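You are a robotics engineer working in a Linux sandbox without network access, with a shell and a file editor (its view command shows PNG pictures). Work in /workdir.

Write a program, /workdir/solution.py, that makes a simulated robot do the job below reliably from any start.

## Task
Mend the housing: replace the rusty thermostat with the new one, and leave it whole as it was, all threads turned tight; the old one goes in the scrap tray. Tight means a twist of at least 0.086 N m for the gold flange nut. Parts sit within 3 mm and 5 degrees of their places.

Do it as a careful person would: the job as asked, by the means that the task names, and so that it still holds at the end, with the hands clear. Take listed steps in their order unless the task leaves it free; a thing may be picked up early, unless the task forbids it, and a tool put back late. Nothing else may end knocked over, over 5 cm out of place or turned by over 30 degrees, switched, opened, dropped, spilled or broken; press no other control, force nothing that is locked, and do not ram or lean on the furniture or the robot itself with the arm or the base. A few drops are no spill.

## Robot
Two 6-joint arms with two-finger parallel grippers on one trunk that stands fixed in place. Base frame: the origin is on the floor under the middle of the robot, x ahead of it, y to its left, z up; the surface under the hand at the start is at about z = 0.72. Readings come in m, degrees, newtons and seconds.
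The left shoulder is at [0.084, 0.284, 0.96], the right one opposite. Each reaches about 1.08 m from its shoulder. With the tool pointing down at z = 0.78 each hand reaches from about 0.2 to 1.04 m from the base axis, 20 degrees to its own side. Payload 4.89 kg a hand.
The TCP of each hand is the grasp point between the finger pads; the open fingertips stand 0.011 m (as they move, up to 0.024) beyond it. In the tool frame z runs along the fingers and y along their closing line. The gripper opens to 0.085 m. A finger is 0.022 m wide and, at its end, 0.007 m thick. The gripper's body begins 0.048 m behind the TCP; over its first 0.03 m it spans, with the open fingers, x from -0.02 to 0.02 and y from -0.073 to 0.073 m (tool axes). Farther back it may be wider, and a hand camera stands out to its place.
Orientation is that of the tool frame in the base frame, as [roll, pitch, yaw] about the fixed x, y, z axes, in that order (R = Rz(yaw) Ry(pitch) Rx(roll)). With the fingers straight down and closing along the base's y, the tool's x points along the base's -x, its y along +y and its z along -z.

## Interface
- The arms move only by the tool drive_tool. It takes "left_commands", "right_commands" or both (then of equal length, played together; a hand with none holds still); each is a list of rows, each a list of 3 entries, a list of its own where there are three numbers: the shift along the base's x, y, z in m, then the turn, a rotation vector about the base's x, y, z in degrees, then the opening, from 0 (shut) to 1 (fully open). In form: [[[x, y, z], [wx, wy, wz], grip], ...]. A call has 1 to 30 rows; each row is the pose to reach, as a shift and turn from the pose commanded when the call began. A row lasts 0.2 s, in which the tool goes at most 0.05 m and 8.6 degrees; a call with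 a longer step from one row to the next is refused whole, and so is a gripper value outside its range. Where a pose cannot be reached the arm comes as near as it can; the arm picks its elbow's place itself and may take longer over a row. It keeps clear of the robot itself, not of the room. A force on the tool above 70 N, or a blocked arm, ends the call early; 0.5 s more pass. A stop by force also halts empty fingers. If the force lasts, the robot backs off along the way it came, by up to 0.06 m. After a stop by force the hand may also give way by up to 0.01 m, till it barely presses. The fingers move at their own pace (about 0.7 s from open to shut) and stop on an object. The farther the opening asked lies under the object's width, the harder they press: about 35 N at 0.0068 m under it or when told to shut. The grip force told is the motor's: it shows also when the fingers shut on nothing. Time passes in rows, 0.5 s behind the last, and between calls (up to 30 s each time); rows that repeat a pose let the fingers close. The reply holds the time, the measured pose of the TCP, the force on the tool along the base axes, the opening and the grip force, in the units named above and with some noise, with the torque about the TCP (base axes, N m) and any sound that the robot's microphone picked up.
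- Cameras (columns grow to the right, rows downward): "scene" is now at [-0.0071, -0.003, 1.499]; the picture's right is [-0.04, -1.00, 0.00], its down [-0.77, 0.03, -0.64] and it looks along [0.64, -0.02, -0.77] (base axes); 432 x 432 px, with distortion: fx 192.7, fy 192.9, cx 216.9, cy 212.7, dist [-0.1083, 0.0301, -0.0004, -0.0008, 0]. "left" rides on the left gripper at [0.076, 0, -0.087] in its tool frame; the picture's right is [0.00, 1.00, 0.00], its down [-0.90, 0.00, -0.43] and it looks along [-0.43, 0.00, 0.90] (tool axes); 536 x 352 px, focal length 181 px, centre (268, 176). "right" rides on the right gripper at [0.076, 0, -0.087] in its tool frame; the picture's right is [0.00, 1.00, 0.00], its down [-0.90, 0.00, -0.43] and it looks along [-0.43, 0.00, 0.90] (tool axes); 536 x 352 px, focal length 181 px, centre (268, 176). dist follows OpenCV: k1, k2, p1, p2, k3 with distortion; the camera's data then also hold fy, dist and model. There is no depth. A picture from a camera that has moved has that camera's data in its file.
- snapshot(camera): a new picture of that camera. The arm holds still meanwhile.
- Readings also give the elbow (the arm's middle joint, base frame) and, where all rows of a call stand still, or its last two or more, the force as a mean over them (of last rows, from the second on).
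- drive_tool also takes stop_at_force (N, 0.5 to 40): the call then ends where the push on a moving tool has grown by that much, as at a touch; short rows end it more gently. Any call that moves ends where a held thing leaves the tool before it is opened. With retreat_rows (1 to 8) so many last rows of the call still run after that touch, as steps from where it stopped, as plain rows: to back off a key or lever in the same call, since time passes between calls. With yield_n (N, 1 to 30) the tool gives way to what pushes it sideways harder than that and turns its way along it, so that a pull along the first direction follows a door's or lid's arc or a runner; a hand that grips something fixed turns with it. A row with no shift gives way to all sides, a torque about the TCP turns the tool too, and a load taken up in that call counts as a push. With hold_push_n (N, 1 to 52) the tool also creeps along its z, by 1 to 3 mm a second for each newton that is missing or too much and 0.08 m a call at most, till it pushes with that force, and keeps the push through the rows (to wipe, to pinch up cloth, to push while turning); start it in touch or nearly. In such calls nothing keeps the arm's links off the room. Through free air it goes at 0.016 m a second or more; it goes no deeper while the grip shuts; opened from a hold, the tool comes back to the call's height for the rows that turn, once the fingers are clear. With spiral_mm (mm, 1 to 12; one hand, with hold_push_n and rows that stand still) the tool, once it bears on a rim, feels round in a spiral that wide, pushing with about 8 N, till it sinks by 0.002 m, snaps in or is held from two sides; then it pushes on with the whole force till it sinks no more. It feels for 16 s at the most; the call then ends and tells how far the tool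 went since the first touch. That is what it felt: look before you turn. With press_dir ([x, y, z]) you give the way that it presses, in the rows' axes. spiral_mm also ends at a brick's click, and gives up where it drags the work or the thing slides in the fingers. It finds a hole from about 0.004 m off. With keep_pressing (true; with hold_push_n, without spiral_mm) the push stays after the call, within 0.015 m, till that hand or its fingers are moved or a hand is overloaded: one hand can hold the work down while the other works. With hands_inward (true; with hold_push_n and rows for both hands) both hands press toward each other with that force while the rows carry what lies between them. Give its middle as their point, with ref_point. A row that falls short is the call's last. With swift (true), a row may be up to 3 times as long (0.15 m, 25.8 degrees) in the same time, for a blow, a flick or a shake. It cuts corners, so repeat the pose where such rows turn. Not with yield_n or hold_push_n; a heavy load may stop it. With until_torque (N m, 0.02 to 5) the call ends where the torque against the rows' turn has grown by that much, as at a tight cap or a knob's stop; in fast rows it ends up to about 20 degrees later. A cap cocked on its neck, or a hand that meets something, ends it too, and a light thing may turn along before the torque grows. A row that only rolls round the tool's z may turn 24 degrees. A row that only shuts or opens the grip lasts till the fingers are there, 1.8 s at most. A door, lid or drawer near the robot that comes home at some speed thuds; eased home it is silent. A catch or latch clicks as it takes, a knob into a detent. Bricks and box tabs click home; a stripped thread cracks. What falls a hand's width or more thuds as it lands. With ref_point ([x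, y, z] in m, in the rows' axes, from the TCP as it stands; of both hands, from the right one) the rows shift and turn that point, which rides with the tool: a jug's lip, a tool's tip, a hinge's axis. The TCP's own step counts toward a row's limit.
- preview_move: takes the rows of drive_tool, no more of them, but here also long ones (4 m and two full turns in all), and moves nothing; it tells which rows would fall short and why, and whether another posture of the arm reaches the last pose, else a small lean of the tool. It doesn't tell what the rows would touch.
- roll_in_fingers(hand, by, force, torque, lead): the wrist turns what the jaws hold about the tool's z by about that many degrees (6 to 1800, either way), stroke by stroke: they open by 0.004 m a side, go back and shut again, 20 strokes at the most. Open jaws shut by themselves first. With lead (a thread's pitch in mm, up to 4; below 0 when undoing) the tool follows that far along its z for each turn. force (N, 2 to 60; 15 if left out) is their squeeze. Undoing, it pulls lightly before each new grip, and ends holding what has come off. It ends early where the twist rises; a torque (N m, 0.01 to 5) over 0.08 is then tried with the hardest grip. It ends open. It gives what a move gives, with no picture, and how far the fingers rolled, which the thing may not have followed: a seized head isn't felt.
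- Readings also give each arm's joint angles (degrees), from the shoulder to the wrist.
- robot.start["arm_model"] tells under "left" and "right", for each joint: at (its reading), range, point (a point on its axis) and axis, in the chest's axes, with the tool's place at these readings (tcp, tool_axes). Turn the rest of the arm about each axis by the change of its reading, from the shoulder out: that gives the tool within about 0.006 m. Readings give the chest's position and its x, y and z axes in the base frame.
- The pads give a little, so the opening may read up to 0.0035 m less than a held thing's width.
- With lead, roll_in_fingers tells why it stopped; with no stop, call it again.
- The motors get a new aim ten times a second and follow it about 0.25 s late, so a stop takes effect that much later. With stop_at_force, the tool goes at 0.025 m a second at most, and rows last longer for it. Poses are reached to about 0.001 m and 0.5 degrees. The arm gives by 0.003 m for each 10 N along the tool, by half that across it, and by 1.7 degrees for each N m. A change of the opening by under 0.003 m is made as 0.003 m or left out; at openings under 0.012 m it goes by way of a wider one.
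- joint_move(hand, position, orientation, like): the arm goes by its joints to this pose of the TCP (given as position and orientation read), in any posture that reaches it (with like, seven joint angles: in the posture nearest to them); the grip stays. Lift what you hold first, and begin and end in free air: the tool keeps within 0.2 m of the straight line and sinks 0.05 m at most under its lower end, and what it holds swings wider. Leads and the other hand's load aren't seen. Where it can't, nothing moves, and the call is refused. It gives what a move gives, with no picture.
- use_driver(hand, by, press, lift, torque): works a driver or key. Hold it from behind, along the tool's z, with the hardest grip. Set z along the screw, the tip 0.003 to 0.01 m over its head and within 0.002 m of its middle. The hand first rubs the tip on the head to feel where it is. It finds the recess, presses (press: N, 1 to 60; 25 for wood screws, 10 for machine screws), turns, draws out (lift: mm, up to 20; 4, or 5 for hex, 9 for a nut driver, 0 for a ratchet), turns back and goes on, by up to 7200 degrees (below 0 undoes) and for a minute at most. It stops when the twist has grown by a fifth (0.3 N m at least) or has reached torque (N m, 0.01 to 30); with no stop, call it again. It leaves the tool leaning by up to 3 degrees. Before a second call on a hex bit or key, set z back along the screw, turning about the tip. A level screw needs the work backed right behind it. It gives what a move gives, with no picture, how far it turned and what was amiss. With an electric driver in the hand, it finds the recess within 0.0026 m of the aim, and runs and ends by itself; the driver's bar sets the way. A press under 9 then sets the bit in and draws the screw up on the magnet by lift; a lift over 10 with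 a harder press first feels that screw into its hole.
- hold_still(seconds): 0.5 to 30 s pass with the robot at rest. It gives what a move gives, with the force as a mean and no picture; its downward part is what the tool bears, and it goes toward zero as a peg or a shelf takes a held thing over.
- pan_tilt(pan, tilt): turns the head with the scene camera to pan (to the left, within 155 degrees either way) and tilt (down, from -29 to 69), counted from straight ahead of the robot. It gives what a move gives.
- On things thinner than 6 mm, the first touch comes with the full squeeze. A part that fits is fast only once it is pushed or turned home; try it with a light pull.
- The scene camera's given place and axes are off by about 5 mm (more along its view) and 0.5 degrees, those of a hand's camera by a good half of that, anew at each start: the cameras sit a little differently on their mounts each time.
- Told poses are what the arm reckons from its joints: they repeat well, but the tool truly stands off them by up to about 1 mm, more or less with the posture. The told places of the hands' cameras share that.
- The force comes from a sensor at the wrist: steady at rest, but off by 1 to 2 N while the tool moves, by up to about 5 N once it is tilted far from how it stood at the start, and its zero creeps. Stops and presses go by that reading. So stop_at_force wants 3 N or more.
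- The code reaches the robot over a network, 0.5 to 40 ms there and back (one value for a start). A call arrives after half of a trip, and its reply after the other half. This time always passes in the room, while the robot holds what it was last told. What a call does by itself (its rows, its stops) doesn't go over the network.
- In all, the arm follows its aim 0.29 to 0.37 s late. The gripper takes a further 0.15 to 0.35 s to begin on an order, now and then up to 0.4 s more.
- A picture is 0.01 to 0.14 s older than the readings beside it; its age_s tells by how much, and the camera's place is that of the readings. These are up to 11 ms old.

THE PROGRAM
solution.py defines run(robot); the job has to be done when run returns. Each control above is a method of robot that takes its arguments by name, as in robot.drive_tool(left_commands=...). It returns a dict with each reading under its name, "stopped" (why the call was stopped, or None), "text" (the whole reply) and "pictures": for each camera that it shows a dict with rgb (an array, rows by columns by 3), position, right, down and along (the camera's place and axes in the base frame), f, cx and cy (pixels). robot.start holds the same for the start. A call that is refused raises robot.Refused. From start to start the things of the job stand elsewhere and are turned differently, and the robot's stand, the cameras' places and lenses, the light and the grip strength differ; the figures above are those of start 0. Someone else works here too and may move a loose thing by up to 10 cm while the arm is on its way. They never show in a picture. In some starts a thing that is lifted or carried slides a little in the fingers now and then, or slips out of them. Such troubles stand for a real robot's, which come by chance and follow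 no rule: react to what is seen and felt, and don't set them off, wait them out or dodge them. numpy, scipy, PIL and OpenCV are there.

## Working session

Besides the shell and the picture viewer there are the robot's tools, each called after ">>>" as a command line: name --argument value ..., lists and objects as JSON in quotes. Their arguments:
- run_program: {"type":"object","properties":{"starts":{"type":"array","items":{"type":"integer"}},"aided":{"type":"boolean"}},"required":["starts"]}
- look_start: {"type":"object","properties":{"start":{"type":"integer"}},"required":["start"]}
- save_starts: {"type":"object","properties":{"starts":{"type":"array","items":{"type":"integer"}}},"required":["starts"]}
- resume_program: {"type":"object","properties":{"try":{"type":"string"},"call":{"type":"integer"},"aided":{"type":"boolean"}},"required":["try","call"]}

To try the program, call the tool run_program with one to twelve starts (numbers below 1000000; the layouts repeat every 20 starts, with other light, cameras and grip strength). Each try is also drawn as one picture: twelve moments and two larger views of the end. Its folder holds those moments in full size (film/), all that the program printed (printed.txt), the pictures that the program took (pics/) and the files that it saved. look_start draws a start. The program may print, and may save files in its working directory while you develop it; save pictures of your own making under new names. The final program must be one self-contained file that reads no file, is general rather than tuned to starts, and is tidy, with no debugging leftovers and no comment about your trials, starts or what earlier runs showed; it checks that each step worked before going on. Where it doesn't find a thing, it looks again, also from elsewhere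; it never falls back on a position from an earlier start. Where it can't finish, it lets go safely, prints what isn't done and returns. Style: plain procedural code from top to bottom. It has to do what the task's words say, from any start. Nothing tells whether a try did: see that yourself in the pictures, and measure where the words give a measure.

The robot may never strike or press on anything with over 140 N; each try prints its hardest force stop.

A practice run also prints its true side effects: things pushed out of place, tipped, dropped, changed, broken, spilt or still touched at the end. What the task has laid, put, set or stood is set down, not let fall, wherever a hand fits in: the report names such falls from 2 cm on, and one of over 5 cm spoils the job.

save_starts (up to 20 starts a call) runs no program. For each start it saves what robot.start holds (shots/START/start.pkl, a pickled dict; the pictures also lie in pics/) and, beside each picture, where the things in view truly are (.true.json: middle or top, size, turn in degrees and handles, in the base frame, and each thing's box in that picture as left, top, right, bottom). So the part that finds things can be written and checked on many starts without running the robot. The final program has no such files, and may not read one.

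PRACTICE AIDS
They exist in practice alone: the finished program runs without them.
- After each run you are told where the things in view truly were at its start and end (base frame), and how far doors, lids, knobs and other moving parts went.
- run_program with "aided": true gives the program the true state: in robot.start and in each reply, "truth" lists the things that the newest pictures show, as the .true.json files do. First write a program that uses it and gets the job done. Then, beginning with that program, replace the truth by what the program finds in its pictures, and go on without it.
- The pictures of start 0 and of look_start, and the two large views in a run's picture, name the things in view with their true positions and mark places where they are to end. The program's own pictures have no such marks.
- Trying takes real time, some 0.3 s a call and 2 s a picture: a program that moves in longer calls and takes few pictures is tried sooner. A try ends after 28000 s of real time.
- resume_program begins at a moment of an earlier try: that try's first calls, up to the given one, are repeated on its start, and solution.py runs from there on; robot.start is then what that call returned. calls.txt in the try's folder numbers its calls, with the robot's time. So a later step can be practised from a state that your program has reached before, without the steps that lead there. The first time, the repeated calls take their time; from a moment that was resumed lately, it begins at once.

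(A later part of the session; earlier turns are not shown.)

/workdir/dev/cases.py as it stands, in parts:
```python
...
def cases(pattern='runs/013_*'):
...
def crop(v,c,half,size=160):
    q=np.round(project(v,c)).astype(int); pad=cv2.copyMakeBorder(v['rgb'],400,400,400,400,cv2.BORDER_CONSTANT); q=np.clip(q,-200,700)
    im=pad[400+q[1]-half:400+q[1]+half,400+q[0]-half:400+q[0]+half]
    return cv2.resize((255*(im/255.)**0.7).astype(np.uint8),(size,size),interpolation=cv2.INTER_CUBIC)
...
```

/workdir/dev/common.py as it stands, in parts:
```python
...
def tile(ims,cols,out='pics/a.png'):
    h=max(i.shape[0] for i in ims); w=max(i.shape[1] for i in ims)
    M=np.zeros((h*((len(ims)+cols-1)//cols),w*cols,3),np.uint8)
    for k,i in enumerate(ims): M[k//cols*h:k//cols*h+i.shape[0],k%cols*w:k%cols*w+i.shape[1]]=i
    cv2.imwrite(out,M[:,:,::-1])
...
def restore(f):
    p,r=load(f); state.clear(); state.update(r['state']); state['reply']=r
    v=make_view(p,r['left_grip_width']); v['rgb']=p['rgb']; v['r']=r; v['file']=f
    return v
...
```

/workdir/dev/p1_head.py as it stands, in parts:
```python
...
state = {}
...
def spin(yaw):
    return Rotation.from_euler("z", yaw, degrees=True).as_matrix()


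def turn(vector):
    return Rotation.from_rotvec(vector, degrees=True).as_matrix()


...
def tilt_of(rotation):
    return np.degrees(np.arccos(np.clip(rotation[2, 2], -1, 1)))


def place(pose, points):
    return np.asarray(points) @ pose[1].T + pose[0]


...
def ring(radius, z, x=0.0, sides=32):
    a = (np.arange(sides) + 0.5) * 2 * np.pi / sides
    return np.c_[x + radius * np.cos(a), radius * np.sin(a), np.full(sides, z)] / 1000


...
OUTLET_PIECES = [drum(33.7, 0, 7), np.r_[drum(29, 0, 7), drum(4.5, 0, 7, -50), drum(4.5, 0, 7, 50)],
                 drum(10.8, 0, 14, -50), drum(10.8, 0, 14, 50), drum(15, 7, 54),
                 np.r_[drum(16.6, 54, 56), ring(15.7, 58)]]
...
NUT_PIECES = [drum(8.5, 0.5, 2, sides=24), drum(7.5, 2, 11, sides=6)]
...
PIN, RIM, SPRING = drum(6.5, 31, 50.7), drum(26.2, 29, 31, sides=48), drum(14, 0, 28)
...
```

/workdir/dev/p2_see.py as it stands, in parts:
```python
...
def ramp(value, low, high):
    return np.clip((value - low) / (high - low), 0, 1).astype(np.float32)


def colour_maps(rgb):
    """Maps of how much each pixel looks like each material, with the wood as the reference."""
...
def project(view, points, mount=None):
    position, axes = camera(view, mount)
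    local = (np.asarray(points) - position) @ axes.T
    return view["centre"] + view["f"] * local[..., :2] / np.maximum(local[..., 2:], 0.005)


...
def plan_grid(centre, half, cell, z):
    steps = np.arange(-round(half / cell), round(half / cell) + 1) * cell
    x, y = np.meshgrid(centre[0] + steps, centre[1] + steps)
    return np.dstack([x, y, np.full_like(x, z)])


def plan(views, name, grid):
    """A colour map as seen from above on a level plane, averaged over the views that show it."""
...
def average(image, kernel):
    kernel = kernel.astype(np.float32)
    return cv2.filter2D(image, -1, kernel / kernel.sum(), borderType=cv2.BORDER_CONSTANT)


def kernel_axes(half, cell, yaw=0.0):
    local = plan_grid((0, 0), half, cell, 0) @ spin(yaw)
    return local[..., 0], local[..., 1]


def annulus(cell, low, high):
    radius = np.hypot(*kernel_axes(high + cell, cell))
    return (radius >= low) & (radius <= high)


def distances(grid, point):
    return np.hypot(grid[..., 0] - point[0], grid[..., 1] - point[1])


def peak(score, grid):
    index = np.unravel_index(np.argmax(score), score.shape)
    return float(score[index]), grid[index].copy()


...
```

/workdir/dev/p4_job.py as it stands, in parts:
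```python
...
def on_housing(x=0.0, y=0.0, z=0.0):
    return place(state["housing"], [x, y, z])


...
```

View /workdir/pics/a.png

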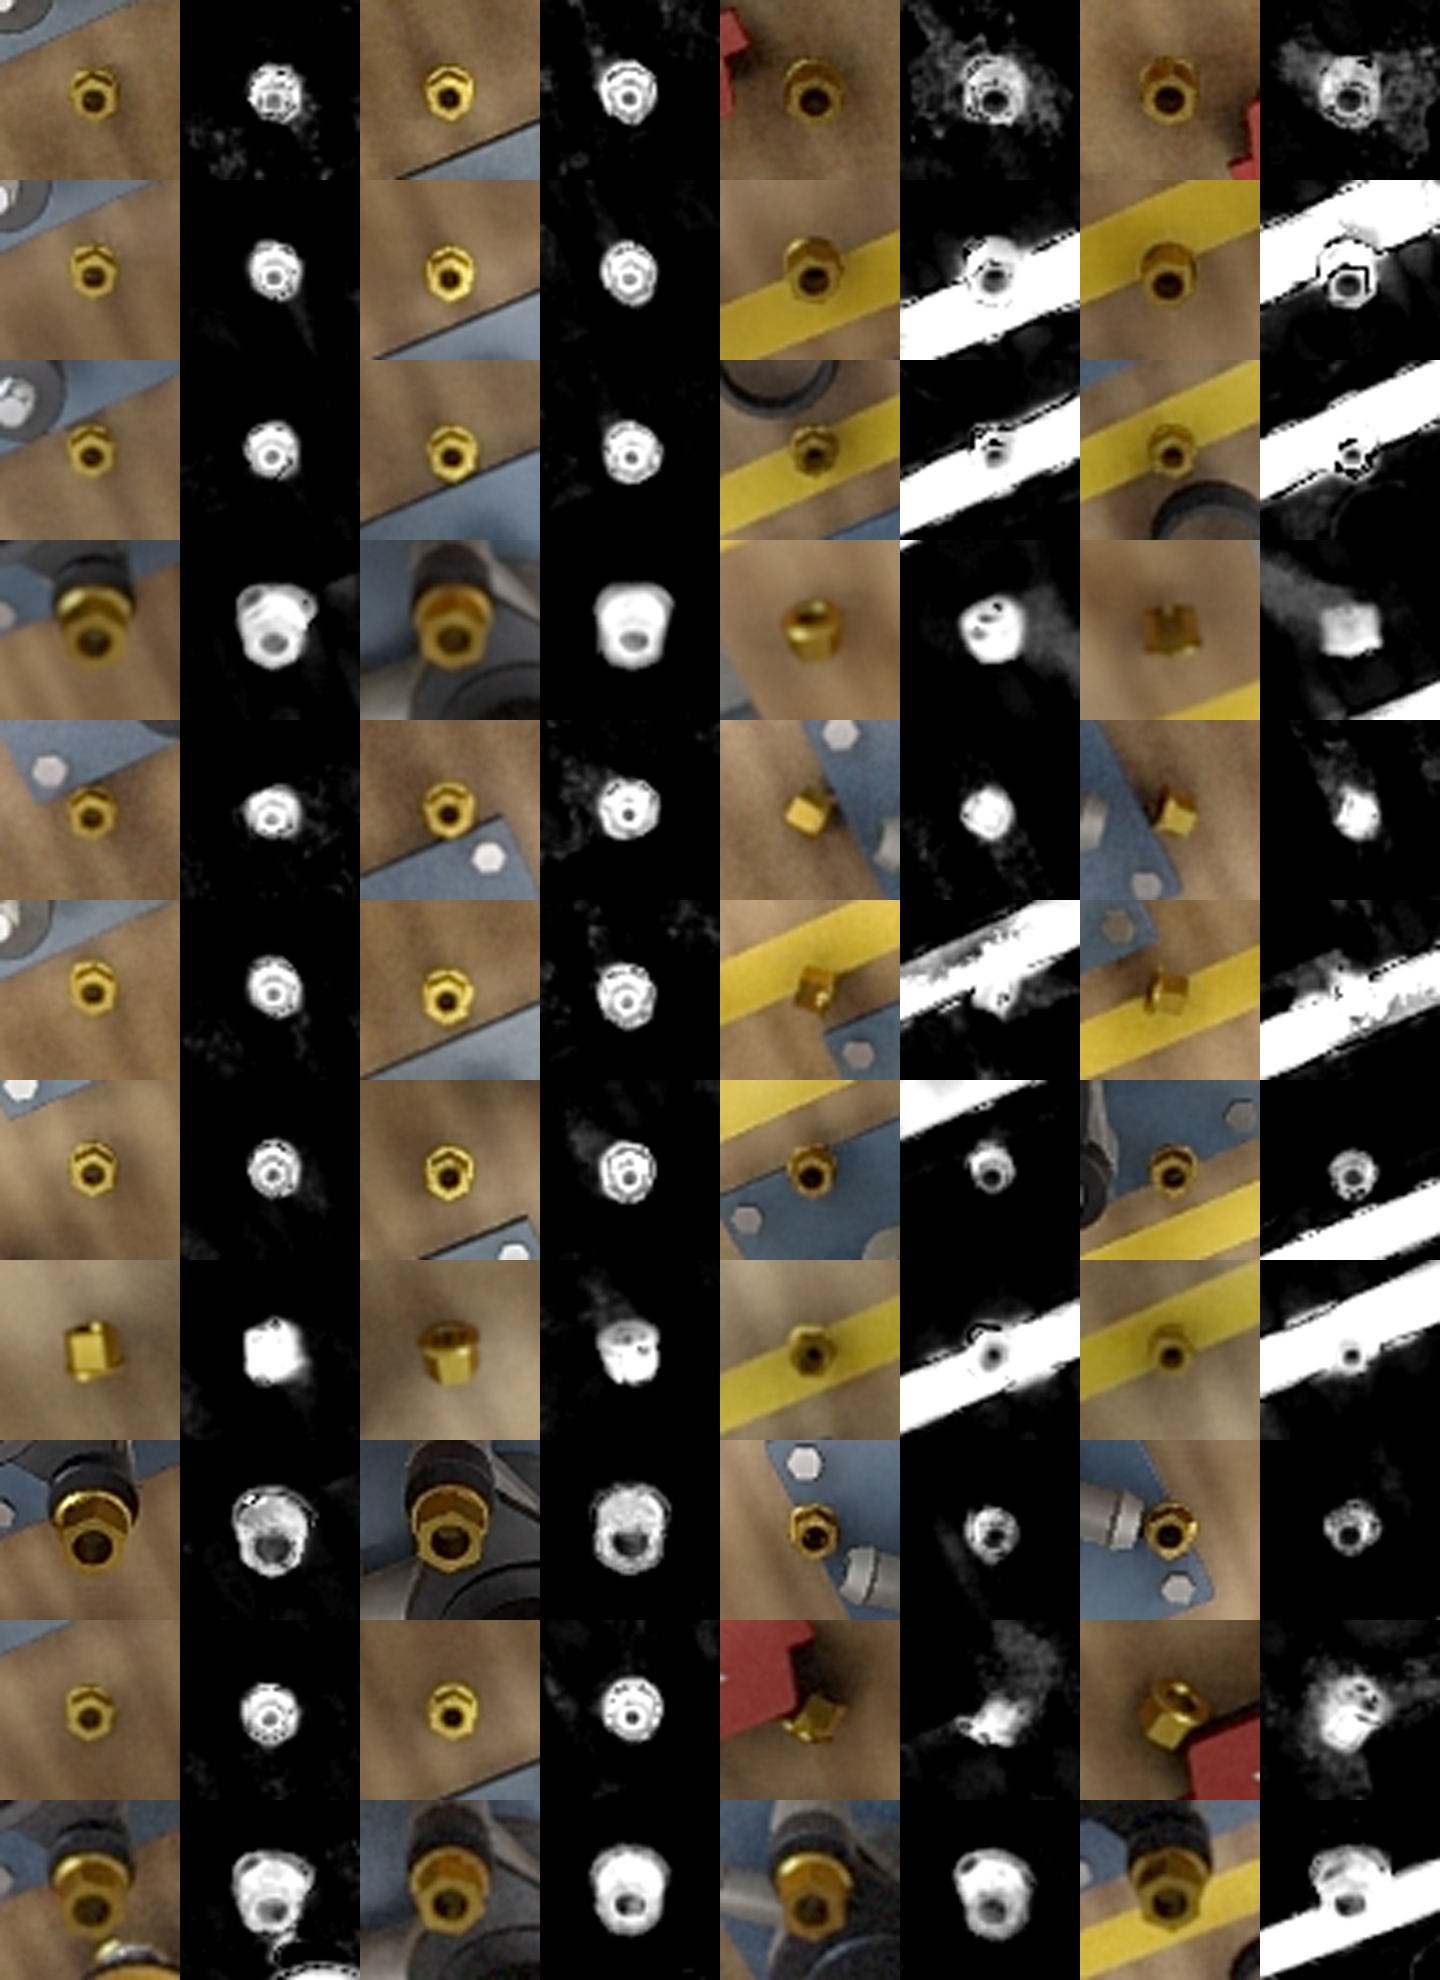

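View /workdir/pics/b.png

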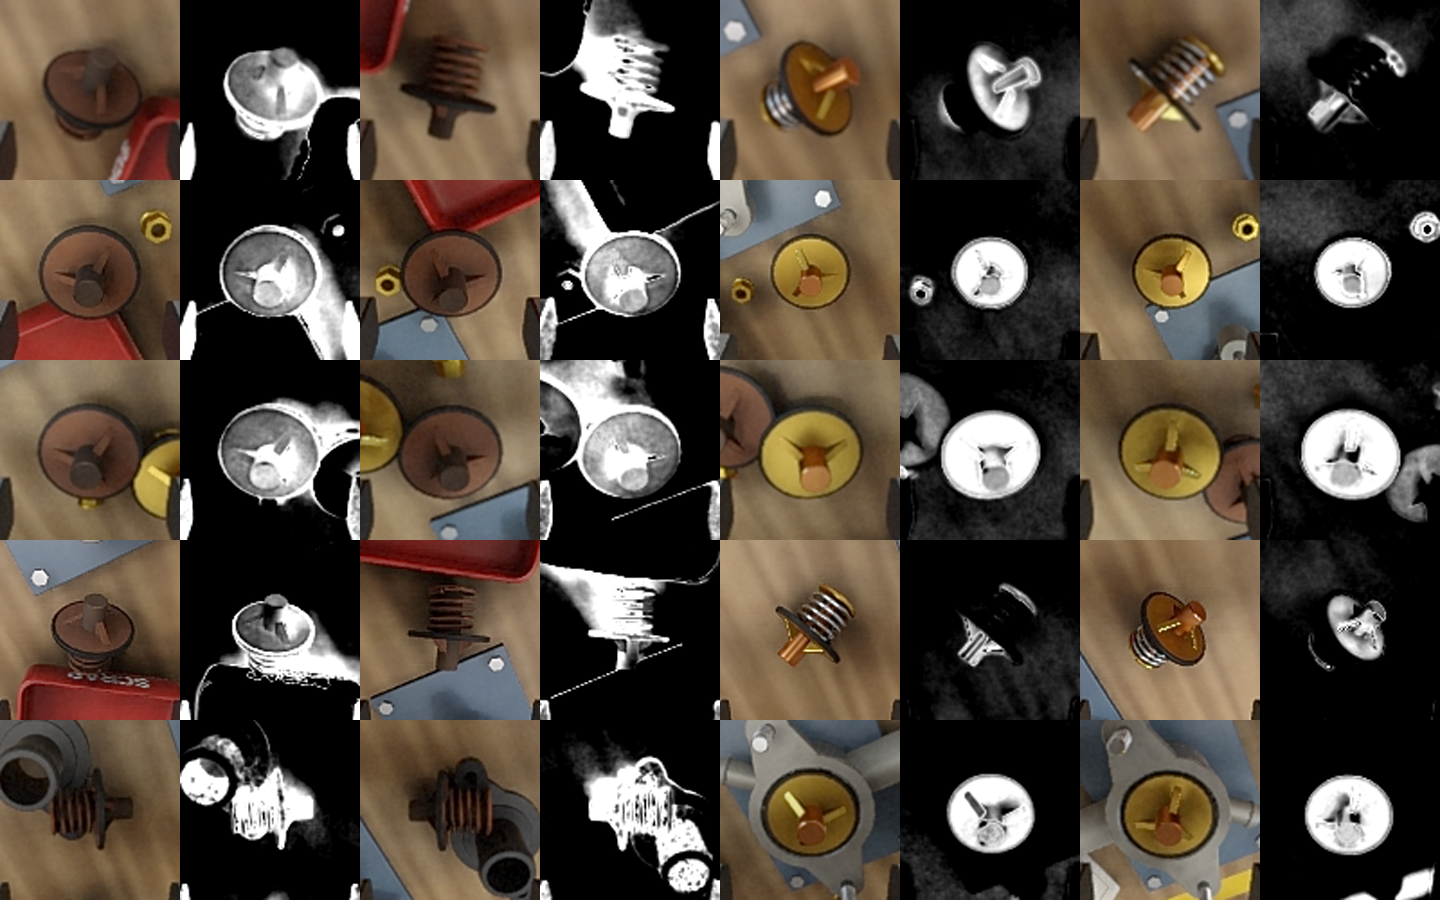

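View /workdir/pics/c.png

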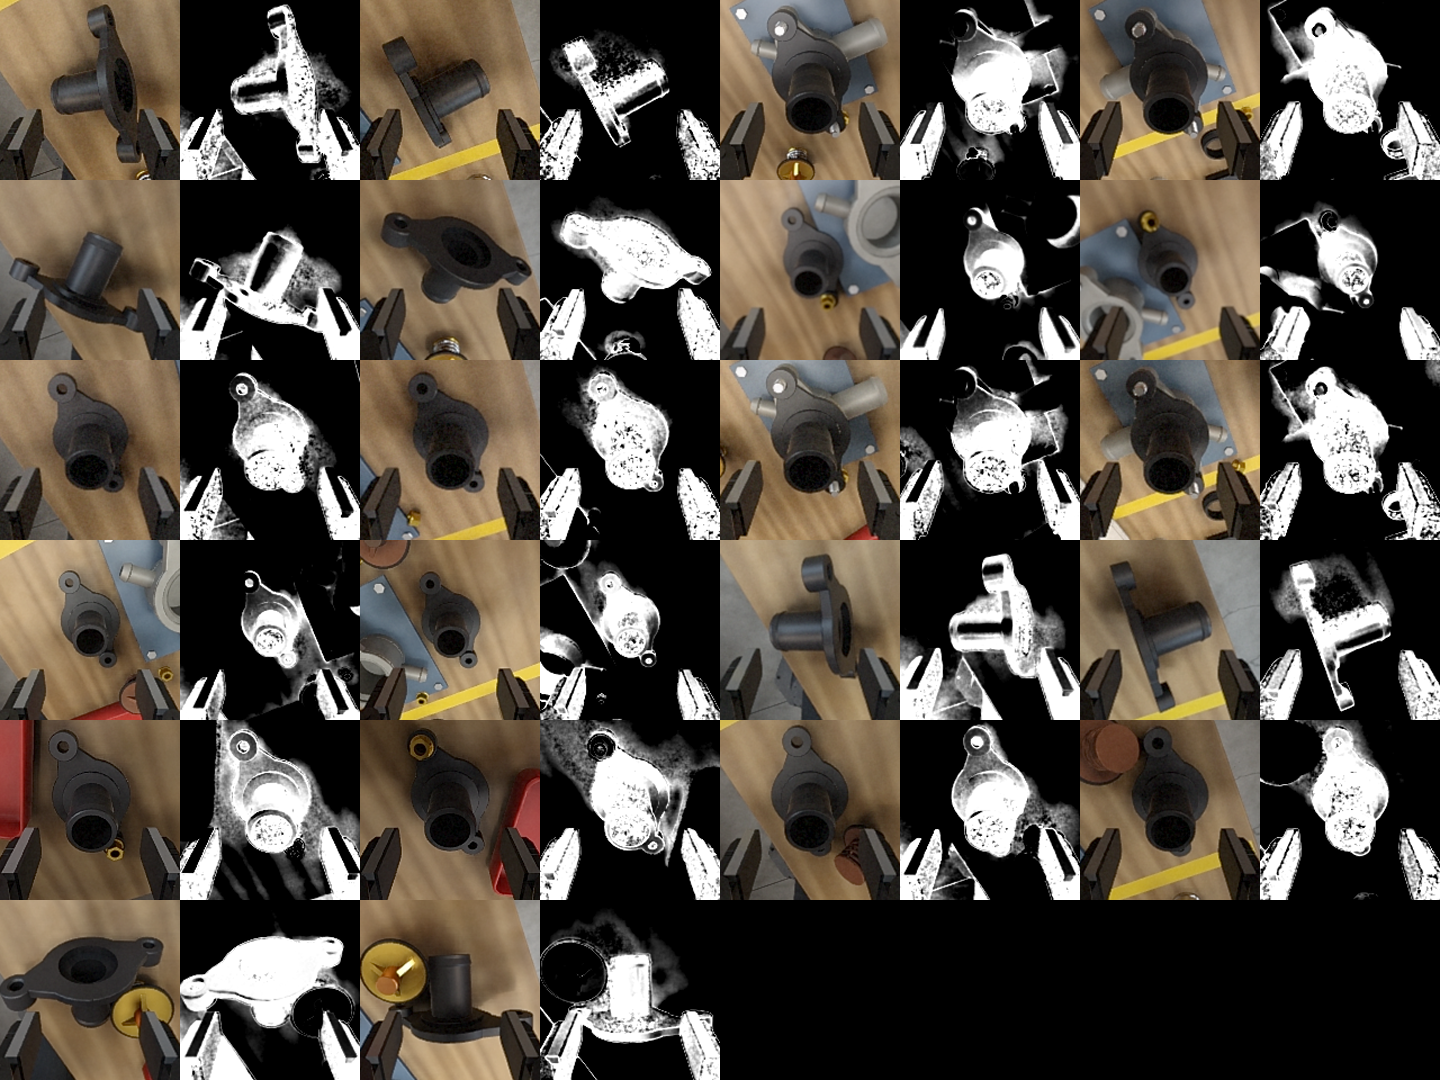

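```bash
cd /workdir && cat > dev/f2.py <<'E'
from cases import *

def fallen_maps(rgb):
    scaled = cv2.GaussianBlur(rgb.astype(np.float32), (0, 0), 0.6) / state["wood"].astype(np.float32)
    red, green, blue = np.moveaxis(scaled, 2, 0)
    redness = np.log((red + 0.06) / (green + 0.06))
    blueness = np.log((blue + 0.06) / (green + 0.06))
    m = colour_maps(rgb)
    light = np.exp(m["light"]) - 0.15
    tone = np.log(scaled + 0.15)
    streaks = [np.abs(kernel_axes(35, 1, yaw)[0]) < 0.6 for yaw in range(0, 180, 10)]
    odd = np.min([np.abs(tone - average(tone, streak)).max(2) for streak in streaks], axis=0)
    return {"nut": m["gold"] * ramp(odd, 0.06, 0.2),
            "grey": np.maximum(ramp(blueness - redness, 0.1, 0.35), ramp(light, 0.25, 0.12)) * ramp(light, 1.2, 0.7) * (1 - m["is plate"]),
            "brass": np.maximum(m["gold"], m["copper"]) * ramp(light, 0.2, 0.45) * (1 - m["is red"]),
            "steel": 1 - m["is wood"],
            "rust": np.maximum(ramp(redness, 0.08, 0.25) * ramp(light, 1.1, 0.8), ramp(light, 0.4, 0.2)) * (1 - m["is red"]) * ramp(redness, -0.2, 0.0)}

PAINT = {
    "nut": [("nut", NUT_PIECES[0]), ("nut", NUT_PIECES[1]), ("dark", ring(3.7, 0.5)), ("dark", ring(3.7, 11))],
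    "outlet": [("grey", piece) for piece in OUTLET_PIECES],
    "new thermostat": [("brass", PIN), ("brass", ring(23.8, 31)), ("dark", RIM), ("steel", SPRING)],
    "old thermostat": [("rust", PIN), ("rust", RIM), ("rust", SPRING)],
}
MIDDLE = {"nut": 0.005, "outlet": 0.022, "thermostat": 0.027}
REST = {"nut": [(0, 0), (100, 0), (180, 0)], "outlet": [(0, 0), (109, 28), (109, -28)], "thermostat": [(0, 0), (69, 0), (125, 0)]}
HEIGHTS = {"nut": (0.008, 0.065, 0.086), "outlet": (0.024, 0.085), "thermostat": (0.026, 0.055, 0.085)}
SIZE = {"nut": 0.008, "outlet": 0.028, "thermostat": 0.02}

def likeness(views, paint, pose):
    """How well the views show a painted shape at a pose, against its surroundings."""
    total = area = 0.0
    levels = np.array([piece[:, 2].mean() for _, piece in paint])
    for view in views:
        flat = [project(view, place(pose, piece)) for _, piece in paint]
        low, high = np.min([p.min(0) for p in flat], 0), np.max([p.max(0) for p in flat], 0)
        zoom = 44 / max(high - low)
        shift = 32 - zoom * (low + high) / 2
        labels = np.zeros((64, 64), np.uint8)
        for i in np.argsort(-np.abs(levels - (view["position"] - pose[0]) @ pose[1][:, 2])):
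            cv2.fillConvexPoly(labels, cv2.convexHull(np.round((flat[i] * zoom + shift) * 16).astype(np.int32)), int(i) + 1, shift=4)
        matrix = np.c_[np.eye(2) * zoom, shift]
        patch = {name: cv2.warpAffine(view[name], matrix, (64, 64)) for name in {"clear"} | {name for name, _ in paint}}
        band = cv2.dilate(np.minimum(labels, 1), np.ones((9, 9), np.uint8)) * (labels == 0) * patch["clear"]
        for i, (name, _) in enumerate(paint):
            inside = patch["clear"] * (labels == i + 1)
            total += (inside * (patch[name] - (band * patch[name]).sum() / (band.sum() + 1))).sum()
        area += ((0.3 + 0.7 * patch["clear"]) * (labels > 0)).sum()
    return total / area

def climb(rate, middle, rotation, size, rounds):
    best = rate(middle, rotation)
    for scale in rounds:
        for _ in range(4):
            before = best
            for step in np.r_[np.eye(6), -np.eye(6)] * scale:
                trial = middle + size * step[:3], turn(60 * step[3:]) @ rotation
                score = rate(*trial)
                if score > best:
                    best, (middle, rotation) = score, trial
            if best == before: break
    return best, middle, rotation

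def fallen_pose(name, views, around, half):
    k = name.split()[-1]
    paint = PAINT["nut" if k == "nut" else name]
    size = SIZE[k]; cell = size / 6
    rate = lambda middle, rotation: likeness(views, paint, (middle - MIDDLE[k] * rotation[:, 2], rotation))
    spots = []
    for height in HEIGHTS[k]:
        grid = plan_grid(around, half + 2 * size, cell, state["bench"] + height)
        colour = plan(views, paint[0][0], grid)
        score = average(colour, annulus(cell, 0, size)) - average(colour, annulus(cell, 1.5 * size, 2.2 * size))
        score *= (distances(grid, around) < half) & (distances(grid, on_housing()) < (0.07 if height > 0.03 else 1))
        for _ in range(3):
            spots.append(peak(score, grid))
            score *= distances(grid, spots[-1][1]) > 1.5 * size
    spots = sorted(spots, key=lambda s: -s[0])[:4]
    starts = []
    for s, spot in spots:
        if s < 0.5 * spots[0][0]: continue
        for tilt, roll in REST[k]:
            options = [spin(yaw) @ turn([tilt, 0, 0]) @ spin(roll) for yaw in range(0, 360, 20)]
            starts += [climb(rate, spot, r, size, [0.25]) for r in sorted(options, key=lambda r: -rate(spot, r))[:3 if 0 < tilt < 180 else 1]]
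    starts = sorted(starts, key=lambda s: -s[0])[:5]
    res = sorted([climb(rate, m, r, size, [0.12, 0.06]) for _, m, r in starts], key=lambda s: -s[0])
    return [(s, (m - MIDDLE[k] * r[:, 2], r), m) for s, m, r in res]

def prep(fs, name):
    vs = [restore(f) for f in fs]
    for v in vs:
        v.update(fallen_maps(v["rgb"]))
        for t in v["r"]["truth"]: pass
    return vs

def draw(v, paint, pose, c, half, size=180):
    im = crop(v, c, half, size); q = np.round(project(v, c)).astype(int); sc = size / (2 * half)
    for _, piece in paint:
        p = (project(v, place(pose, piece)) - (q - half) + 0.5) * sc - 0.5
        cv2.polylines(im, [cv2.convexHull(np.round(p).astype(np.int32))], True, (0, 255, 0), 1)
    return im

def one(a):
    i, c, which = a
    vs = prep(c[which], c['name']); k = c['name'].split()[-1]
    t = time.time()
    res = fallen_pose(c['name'], vs, c['centre'] + 0.004, 0.03 if k == 'nut' else 0.05)
    az = lambda R: np.degrees(np.arctan2(R[1, 2], R[0, 2]))
    s, pose, m = res[0]
    line = '%2d %s true t%d | %.2f t%.0f az%.0f d%s | ' % (i, c['name'], c['tilt'], s, tilt_of(pose[1]), az(pose[1]), np.round((m - c['centre']) * 1000, 1)) + ' '.join('%.2f/t%.0f/%.0f' % (s, tilt_of(p[1]), az(p[1])) for s, p, _ in res[1:]) + ' %.0fs' % (time.time() - t)
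    h = {'nut': 18, 'outlet': 80, 'thermostat': 50}[k]
    return line, [draw(v, PAINT['nut' if k == 'nut' else c['name']], pose, c['centre'], h) for v in vs]
if __name__ == '__main__':
    from multiprocessing import Pool
    cv2.setNumThreads(1)
    C = cases(); ims = []
    with Pool(os.cpu_count()) as p: out = p.map(one, [(i, c, sys.argv[1]) for i, c in enumerate(C)])
    for c, (line, im) in zip(C, out):
        print(line)
        if c['tilt'] > 20: ims += im
    tile(ims, 8)
E
nproc; OMP_NUM_THREADS=1 python3 dev/f2.py near
```

```text
2
 0 first nut true t0 | 0.45 t153 az0 d[ 1.  -1.3  3. ] | 0.45/t153/-41 0.44/t159/98 0.41/t4/0 0.36/t48/76 1s
 1 second nut true t0 | 0.41 t173 az-90 d[ 0. -1.  2.] | 0.40/t160/24 0.39/t0/0 0.26/t94/157 0.26/t92/-24 1s
 2 outlet true t109 | 0.64 t106 az129 d[ 5. -6.  0.] | 0.63/t110/131 0.55/t97/123 0.41/t0/0 0.41/t110/24 2s
 3 first nut true t0 | 0.46 t150 az-40 d[ 1.8 -1.3  2.6] | 0.46/t151/-35 0.46/t151/-45 0.45/t155/-150 0.44/t0/0 2s
 4 second nut true t0 | 0.37 t6 az124 d[ 0.5 -0.9  0.6] | 0.35/t162/-150 0.35/t164/-114 0.33/t85/137 0.32/t116/59 2s
 5 outlet true t0 | 0.67 t4 az90 d[ 1.  -2.  -8.7] | 0.55/t141/-59 0.53/t123/-64 0.52/t123/-60 0.50/t147/137 4s
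 6 first nut true t0 | 0.46 t142 az89 d[0.5 1.5 1.3] | 0.46/t143/82 0.45/t157/123 0.45/t140/-114 0.44/t0/0 1s
 7 second nut true t0 | 0.29 t80 az45 d[-18.4  17.7  -8.5] | 0.29/t81/44 0.28/t74/61 0.28/t20/23 0.27/t101/-118 3s
 8 outlet true t109 | 0.55 t112 az-12 d[-6.6 -1.3 -4.1] | 0.55/t111/-13 0.48/t109/11 0.48/t104/0 0.44/t115/2 2s
 9 first nut true t0 | 0.56 t0 az0 d[-0.5 -0.5 -2.5] | 0.49/t86/-100 0.49/t159/16 0.49/t89/-102 0.49/t87/-98 1s
10 second nut true t101 | 0.54 t103 az-151 d[ 0.5 -0.3 -0.5] | 0.54/t104/-148 0.53/t76/32 0.49/t94/140 0.49/t59/-55 2s
11 old thermostat true t69 | 0.66 t69 az5 d[ 0.2 -2.2 -0.8] | 0.59/t131/-128 0.58/t133/-128 0.57/t28/21 0.57/t20/-121 1s
12 new thermostat true t69 | 0.53 t71 az-30 d[-0.1 -1.5 -2. ] | 0.53/t72/-30 0.53/t71/-31 0.53/t71/-31 0.39/t154/-34 2s
13 outlet true t7 | 0.64 t10 az134 d[  1.7  -1.  -10.7] | 0.60/t151/121 0.60/t149/121 0.60/t151/132 0.52/t136/24 2s
14 first nut true t0 | 0.47 t141 az-23 d[ 1.  -0.9  2. ] | 0.45/t146/104 0.44/t159/-90 0.43/t0/0 0.41/t61/-125 1s
15 second nut true t103 | 0.55 t87 az-22 d[-0.9  0.5  0. ] | 0.55/t74/-106 0.55/t91/151 0.54/t80/71 0.54/t85/73 1s
16 outlet true t0 | 0.76 t0 az0 d[ -0.7  -0.  -10.3] | 0.67/t170/-50 0.67/t161/-57 0.66/t157/-53 0.64/t151/112 2s
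17 first nut true t0 | 0.45 t148 az-59 d[ 1.8 -1.3  2.1] | 0.44/t155/113 0.44/t154/109 0.44/t150/-65 0.42/t0/0 1s
18 second nut true t96 | 0.34 t107 az92 d[ 1.5 -1.5  0.1] | 0.33/t111/97 0.32/t80/177 0.32/t55/-92 0.29/t119/10 2s
19 outlet true t0 | 0.67 t4 az90 d[ 1.  -0.  -9.2] | 0.55/t152/-52 0.55/t133/-66 0.54/t131/-64 0.50/t141/-15 4s
20 first nut true t0 | 0.46 t144 az-48 d[ 1.5 -1.3  0.9] | 0.45/t160/93 0.44/t150/-104 0.44/t152/-111 0.43/t4/-139 2s
21 second nut true t0 | 0.43 t15 az-146 d[ 1.3  0.9 -1.1] | 0.43/t151/37 0.43/t154/58 0.39/t92/-31 0.38/t92/-127 2s
22 old thermostat true t4 | 0.66 t3 az19 d[ 0.7 -0.3  0.4] | 0.66/t0/0 0.66/t2/-80 0.66/t4/18 0.58/t149/-51 1s
23 new thermostat true t0 | 0.70 t4 az50 d[0.7 0.7 1.4] | 0.70/t0/0 0.70/t3/163 0.70/t2/115 0.68/t9/171 2s
24 outlet true t0 | 0.68 t0 az0 d[ 1.7  1.7 -8.2] | 0.57/t131/-4 0.56/t133/-4 0.54/t136/93 0.51/t114/104 2s
25 first nut true t96 | 0.62 t95 az31 d[ 0.  -0.5  0.5] | 0.62/t95/32 0.62/t92/35 0.60/t81/-156 0.56/t89/139 1s
26 second nut true t0 | 0.33 t93 az53 d[  0.9 -13.    1. ] | 0.32/t119/-111 0.32/t96/149 0.31/t145/-144 0.30/t19/12 2s
27 old thermostat true t6 | 0.67 t2 az52 d[ 0.7 -1.7 -0.8] | 0.67/t4/25 0.67/t5/45 0.67/t6/54 0.64/t175/89 2s
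28 new thermostat true t6 | 0.59 t10 az-84 d[0.7 0.7 1.4] | 0.58/t8/-80 0.58/t7/-84 0.58/t8/-60 0.39/t141/-114 2s
29 outlet true t109 | 0.60 t107 az124 d[ 2.3 -6.  -1. ] | 0.59/t105/122 0.46/t109/125 0.42/t16/27 0.36/t109/-5 2s
30 first nut true t0 | 0.51 t10 az-67 d[-1.   0.   0.4] | 0.47/t167/99 0.44/t127/-158 0.39/t93/-103 0.39/t89/-96 1s
31 second nut true t0 | 0.41 t15 az-68 d[-0.5  0.  -0.6] | 0.40/t149/119 0.40/t154/139 0.40/t154/134 0.32/t90/-127 1s
32 old thermostat true t69 | 0.48 t46 az150 d[-10.5  -8.9   3.6] | 0.47/t144/-113 0.46/t155/-115 0.46/t158/67 0.46/t35/-33 1s
33 new thermostat true t69 | 0.57 t72 az155 d[-1.   0.2 -0.4] | 0.57/t73/156 0.57/t72/157 0.45/t133/160 0.44/t136/157 2s
34 outlet true t0 | 0.69 t0 az0 d[-0.7 -0.  -8. ] | 0.61/t160/-59 0.60/t160/-67 0.55/t143/-48 0.50/t148/7 2s
35 first nut true t0 | 0.46 t148 az141 d[-1.   1.   1.4] | 0.46/t155/94 0.45/t154/-92 0.44/t4/-86 0.37/t84/72 1s
36 second nut true t101 | 0.46 t104 az-10 d[-1.  -0.4  2.4] | 0.45/t91/-14 0.44/t79/-108 0.43/t101/73 0.42/t98/67 2s
37 old thermostat true t94 | 0.52 t96 az-68 d[ 1.1 -1.5 -1. ] | 0.52/t98/-67 0.50/t93/-70 0.49/t22/83 0.49/t22/88 2s
38 new thermostat true t0 | 0.77 t2 az-99 d[ 0.7 -0.5  2.4] | 0.76/t2/-131 0.76/t0/5 0.76/t0/-86 0.76/t3/-62 4s
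39 outlet true t0 | 0.73 t0 az0 d[ 1.   1.  -9.9] | 0.67/t156/-72 0.66/t156/-67 0.66/t152/-73 0.66/t160/127 2s
40 first nut true t0 | 0.55 t0 az0 d[-0.5  0.  -0.2] | 0.49/t158/90 0.45/t91/153 0.44/t91/153 0.44/t92/177 1s
41 second nut true t0 | 0.52 t7 az-90 d[-0.5  0.  -0.2] | 0.45/t161/77 0.41/t89/155 0.41/t94/74 0.41/t94/142 1s
42 outlet true t109 | 0.68 t104 az-154 d[ 6.3  1.  -2.5] | 0.67/t102/-157 0.67/t103/-156 0.59/t105/-157 0.47/t110/-45 2s
```

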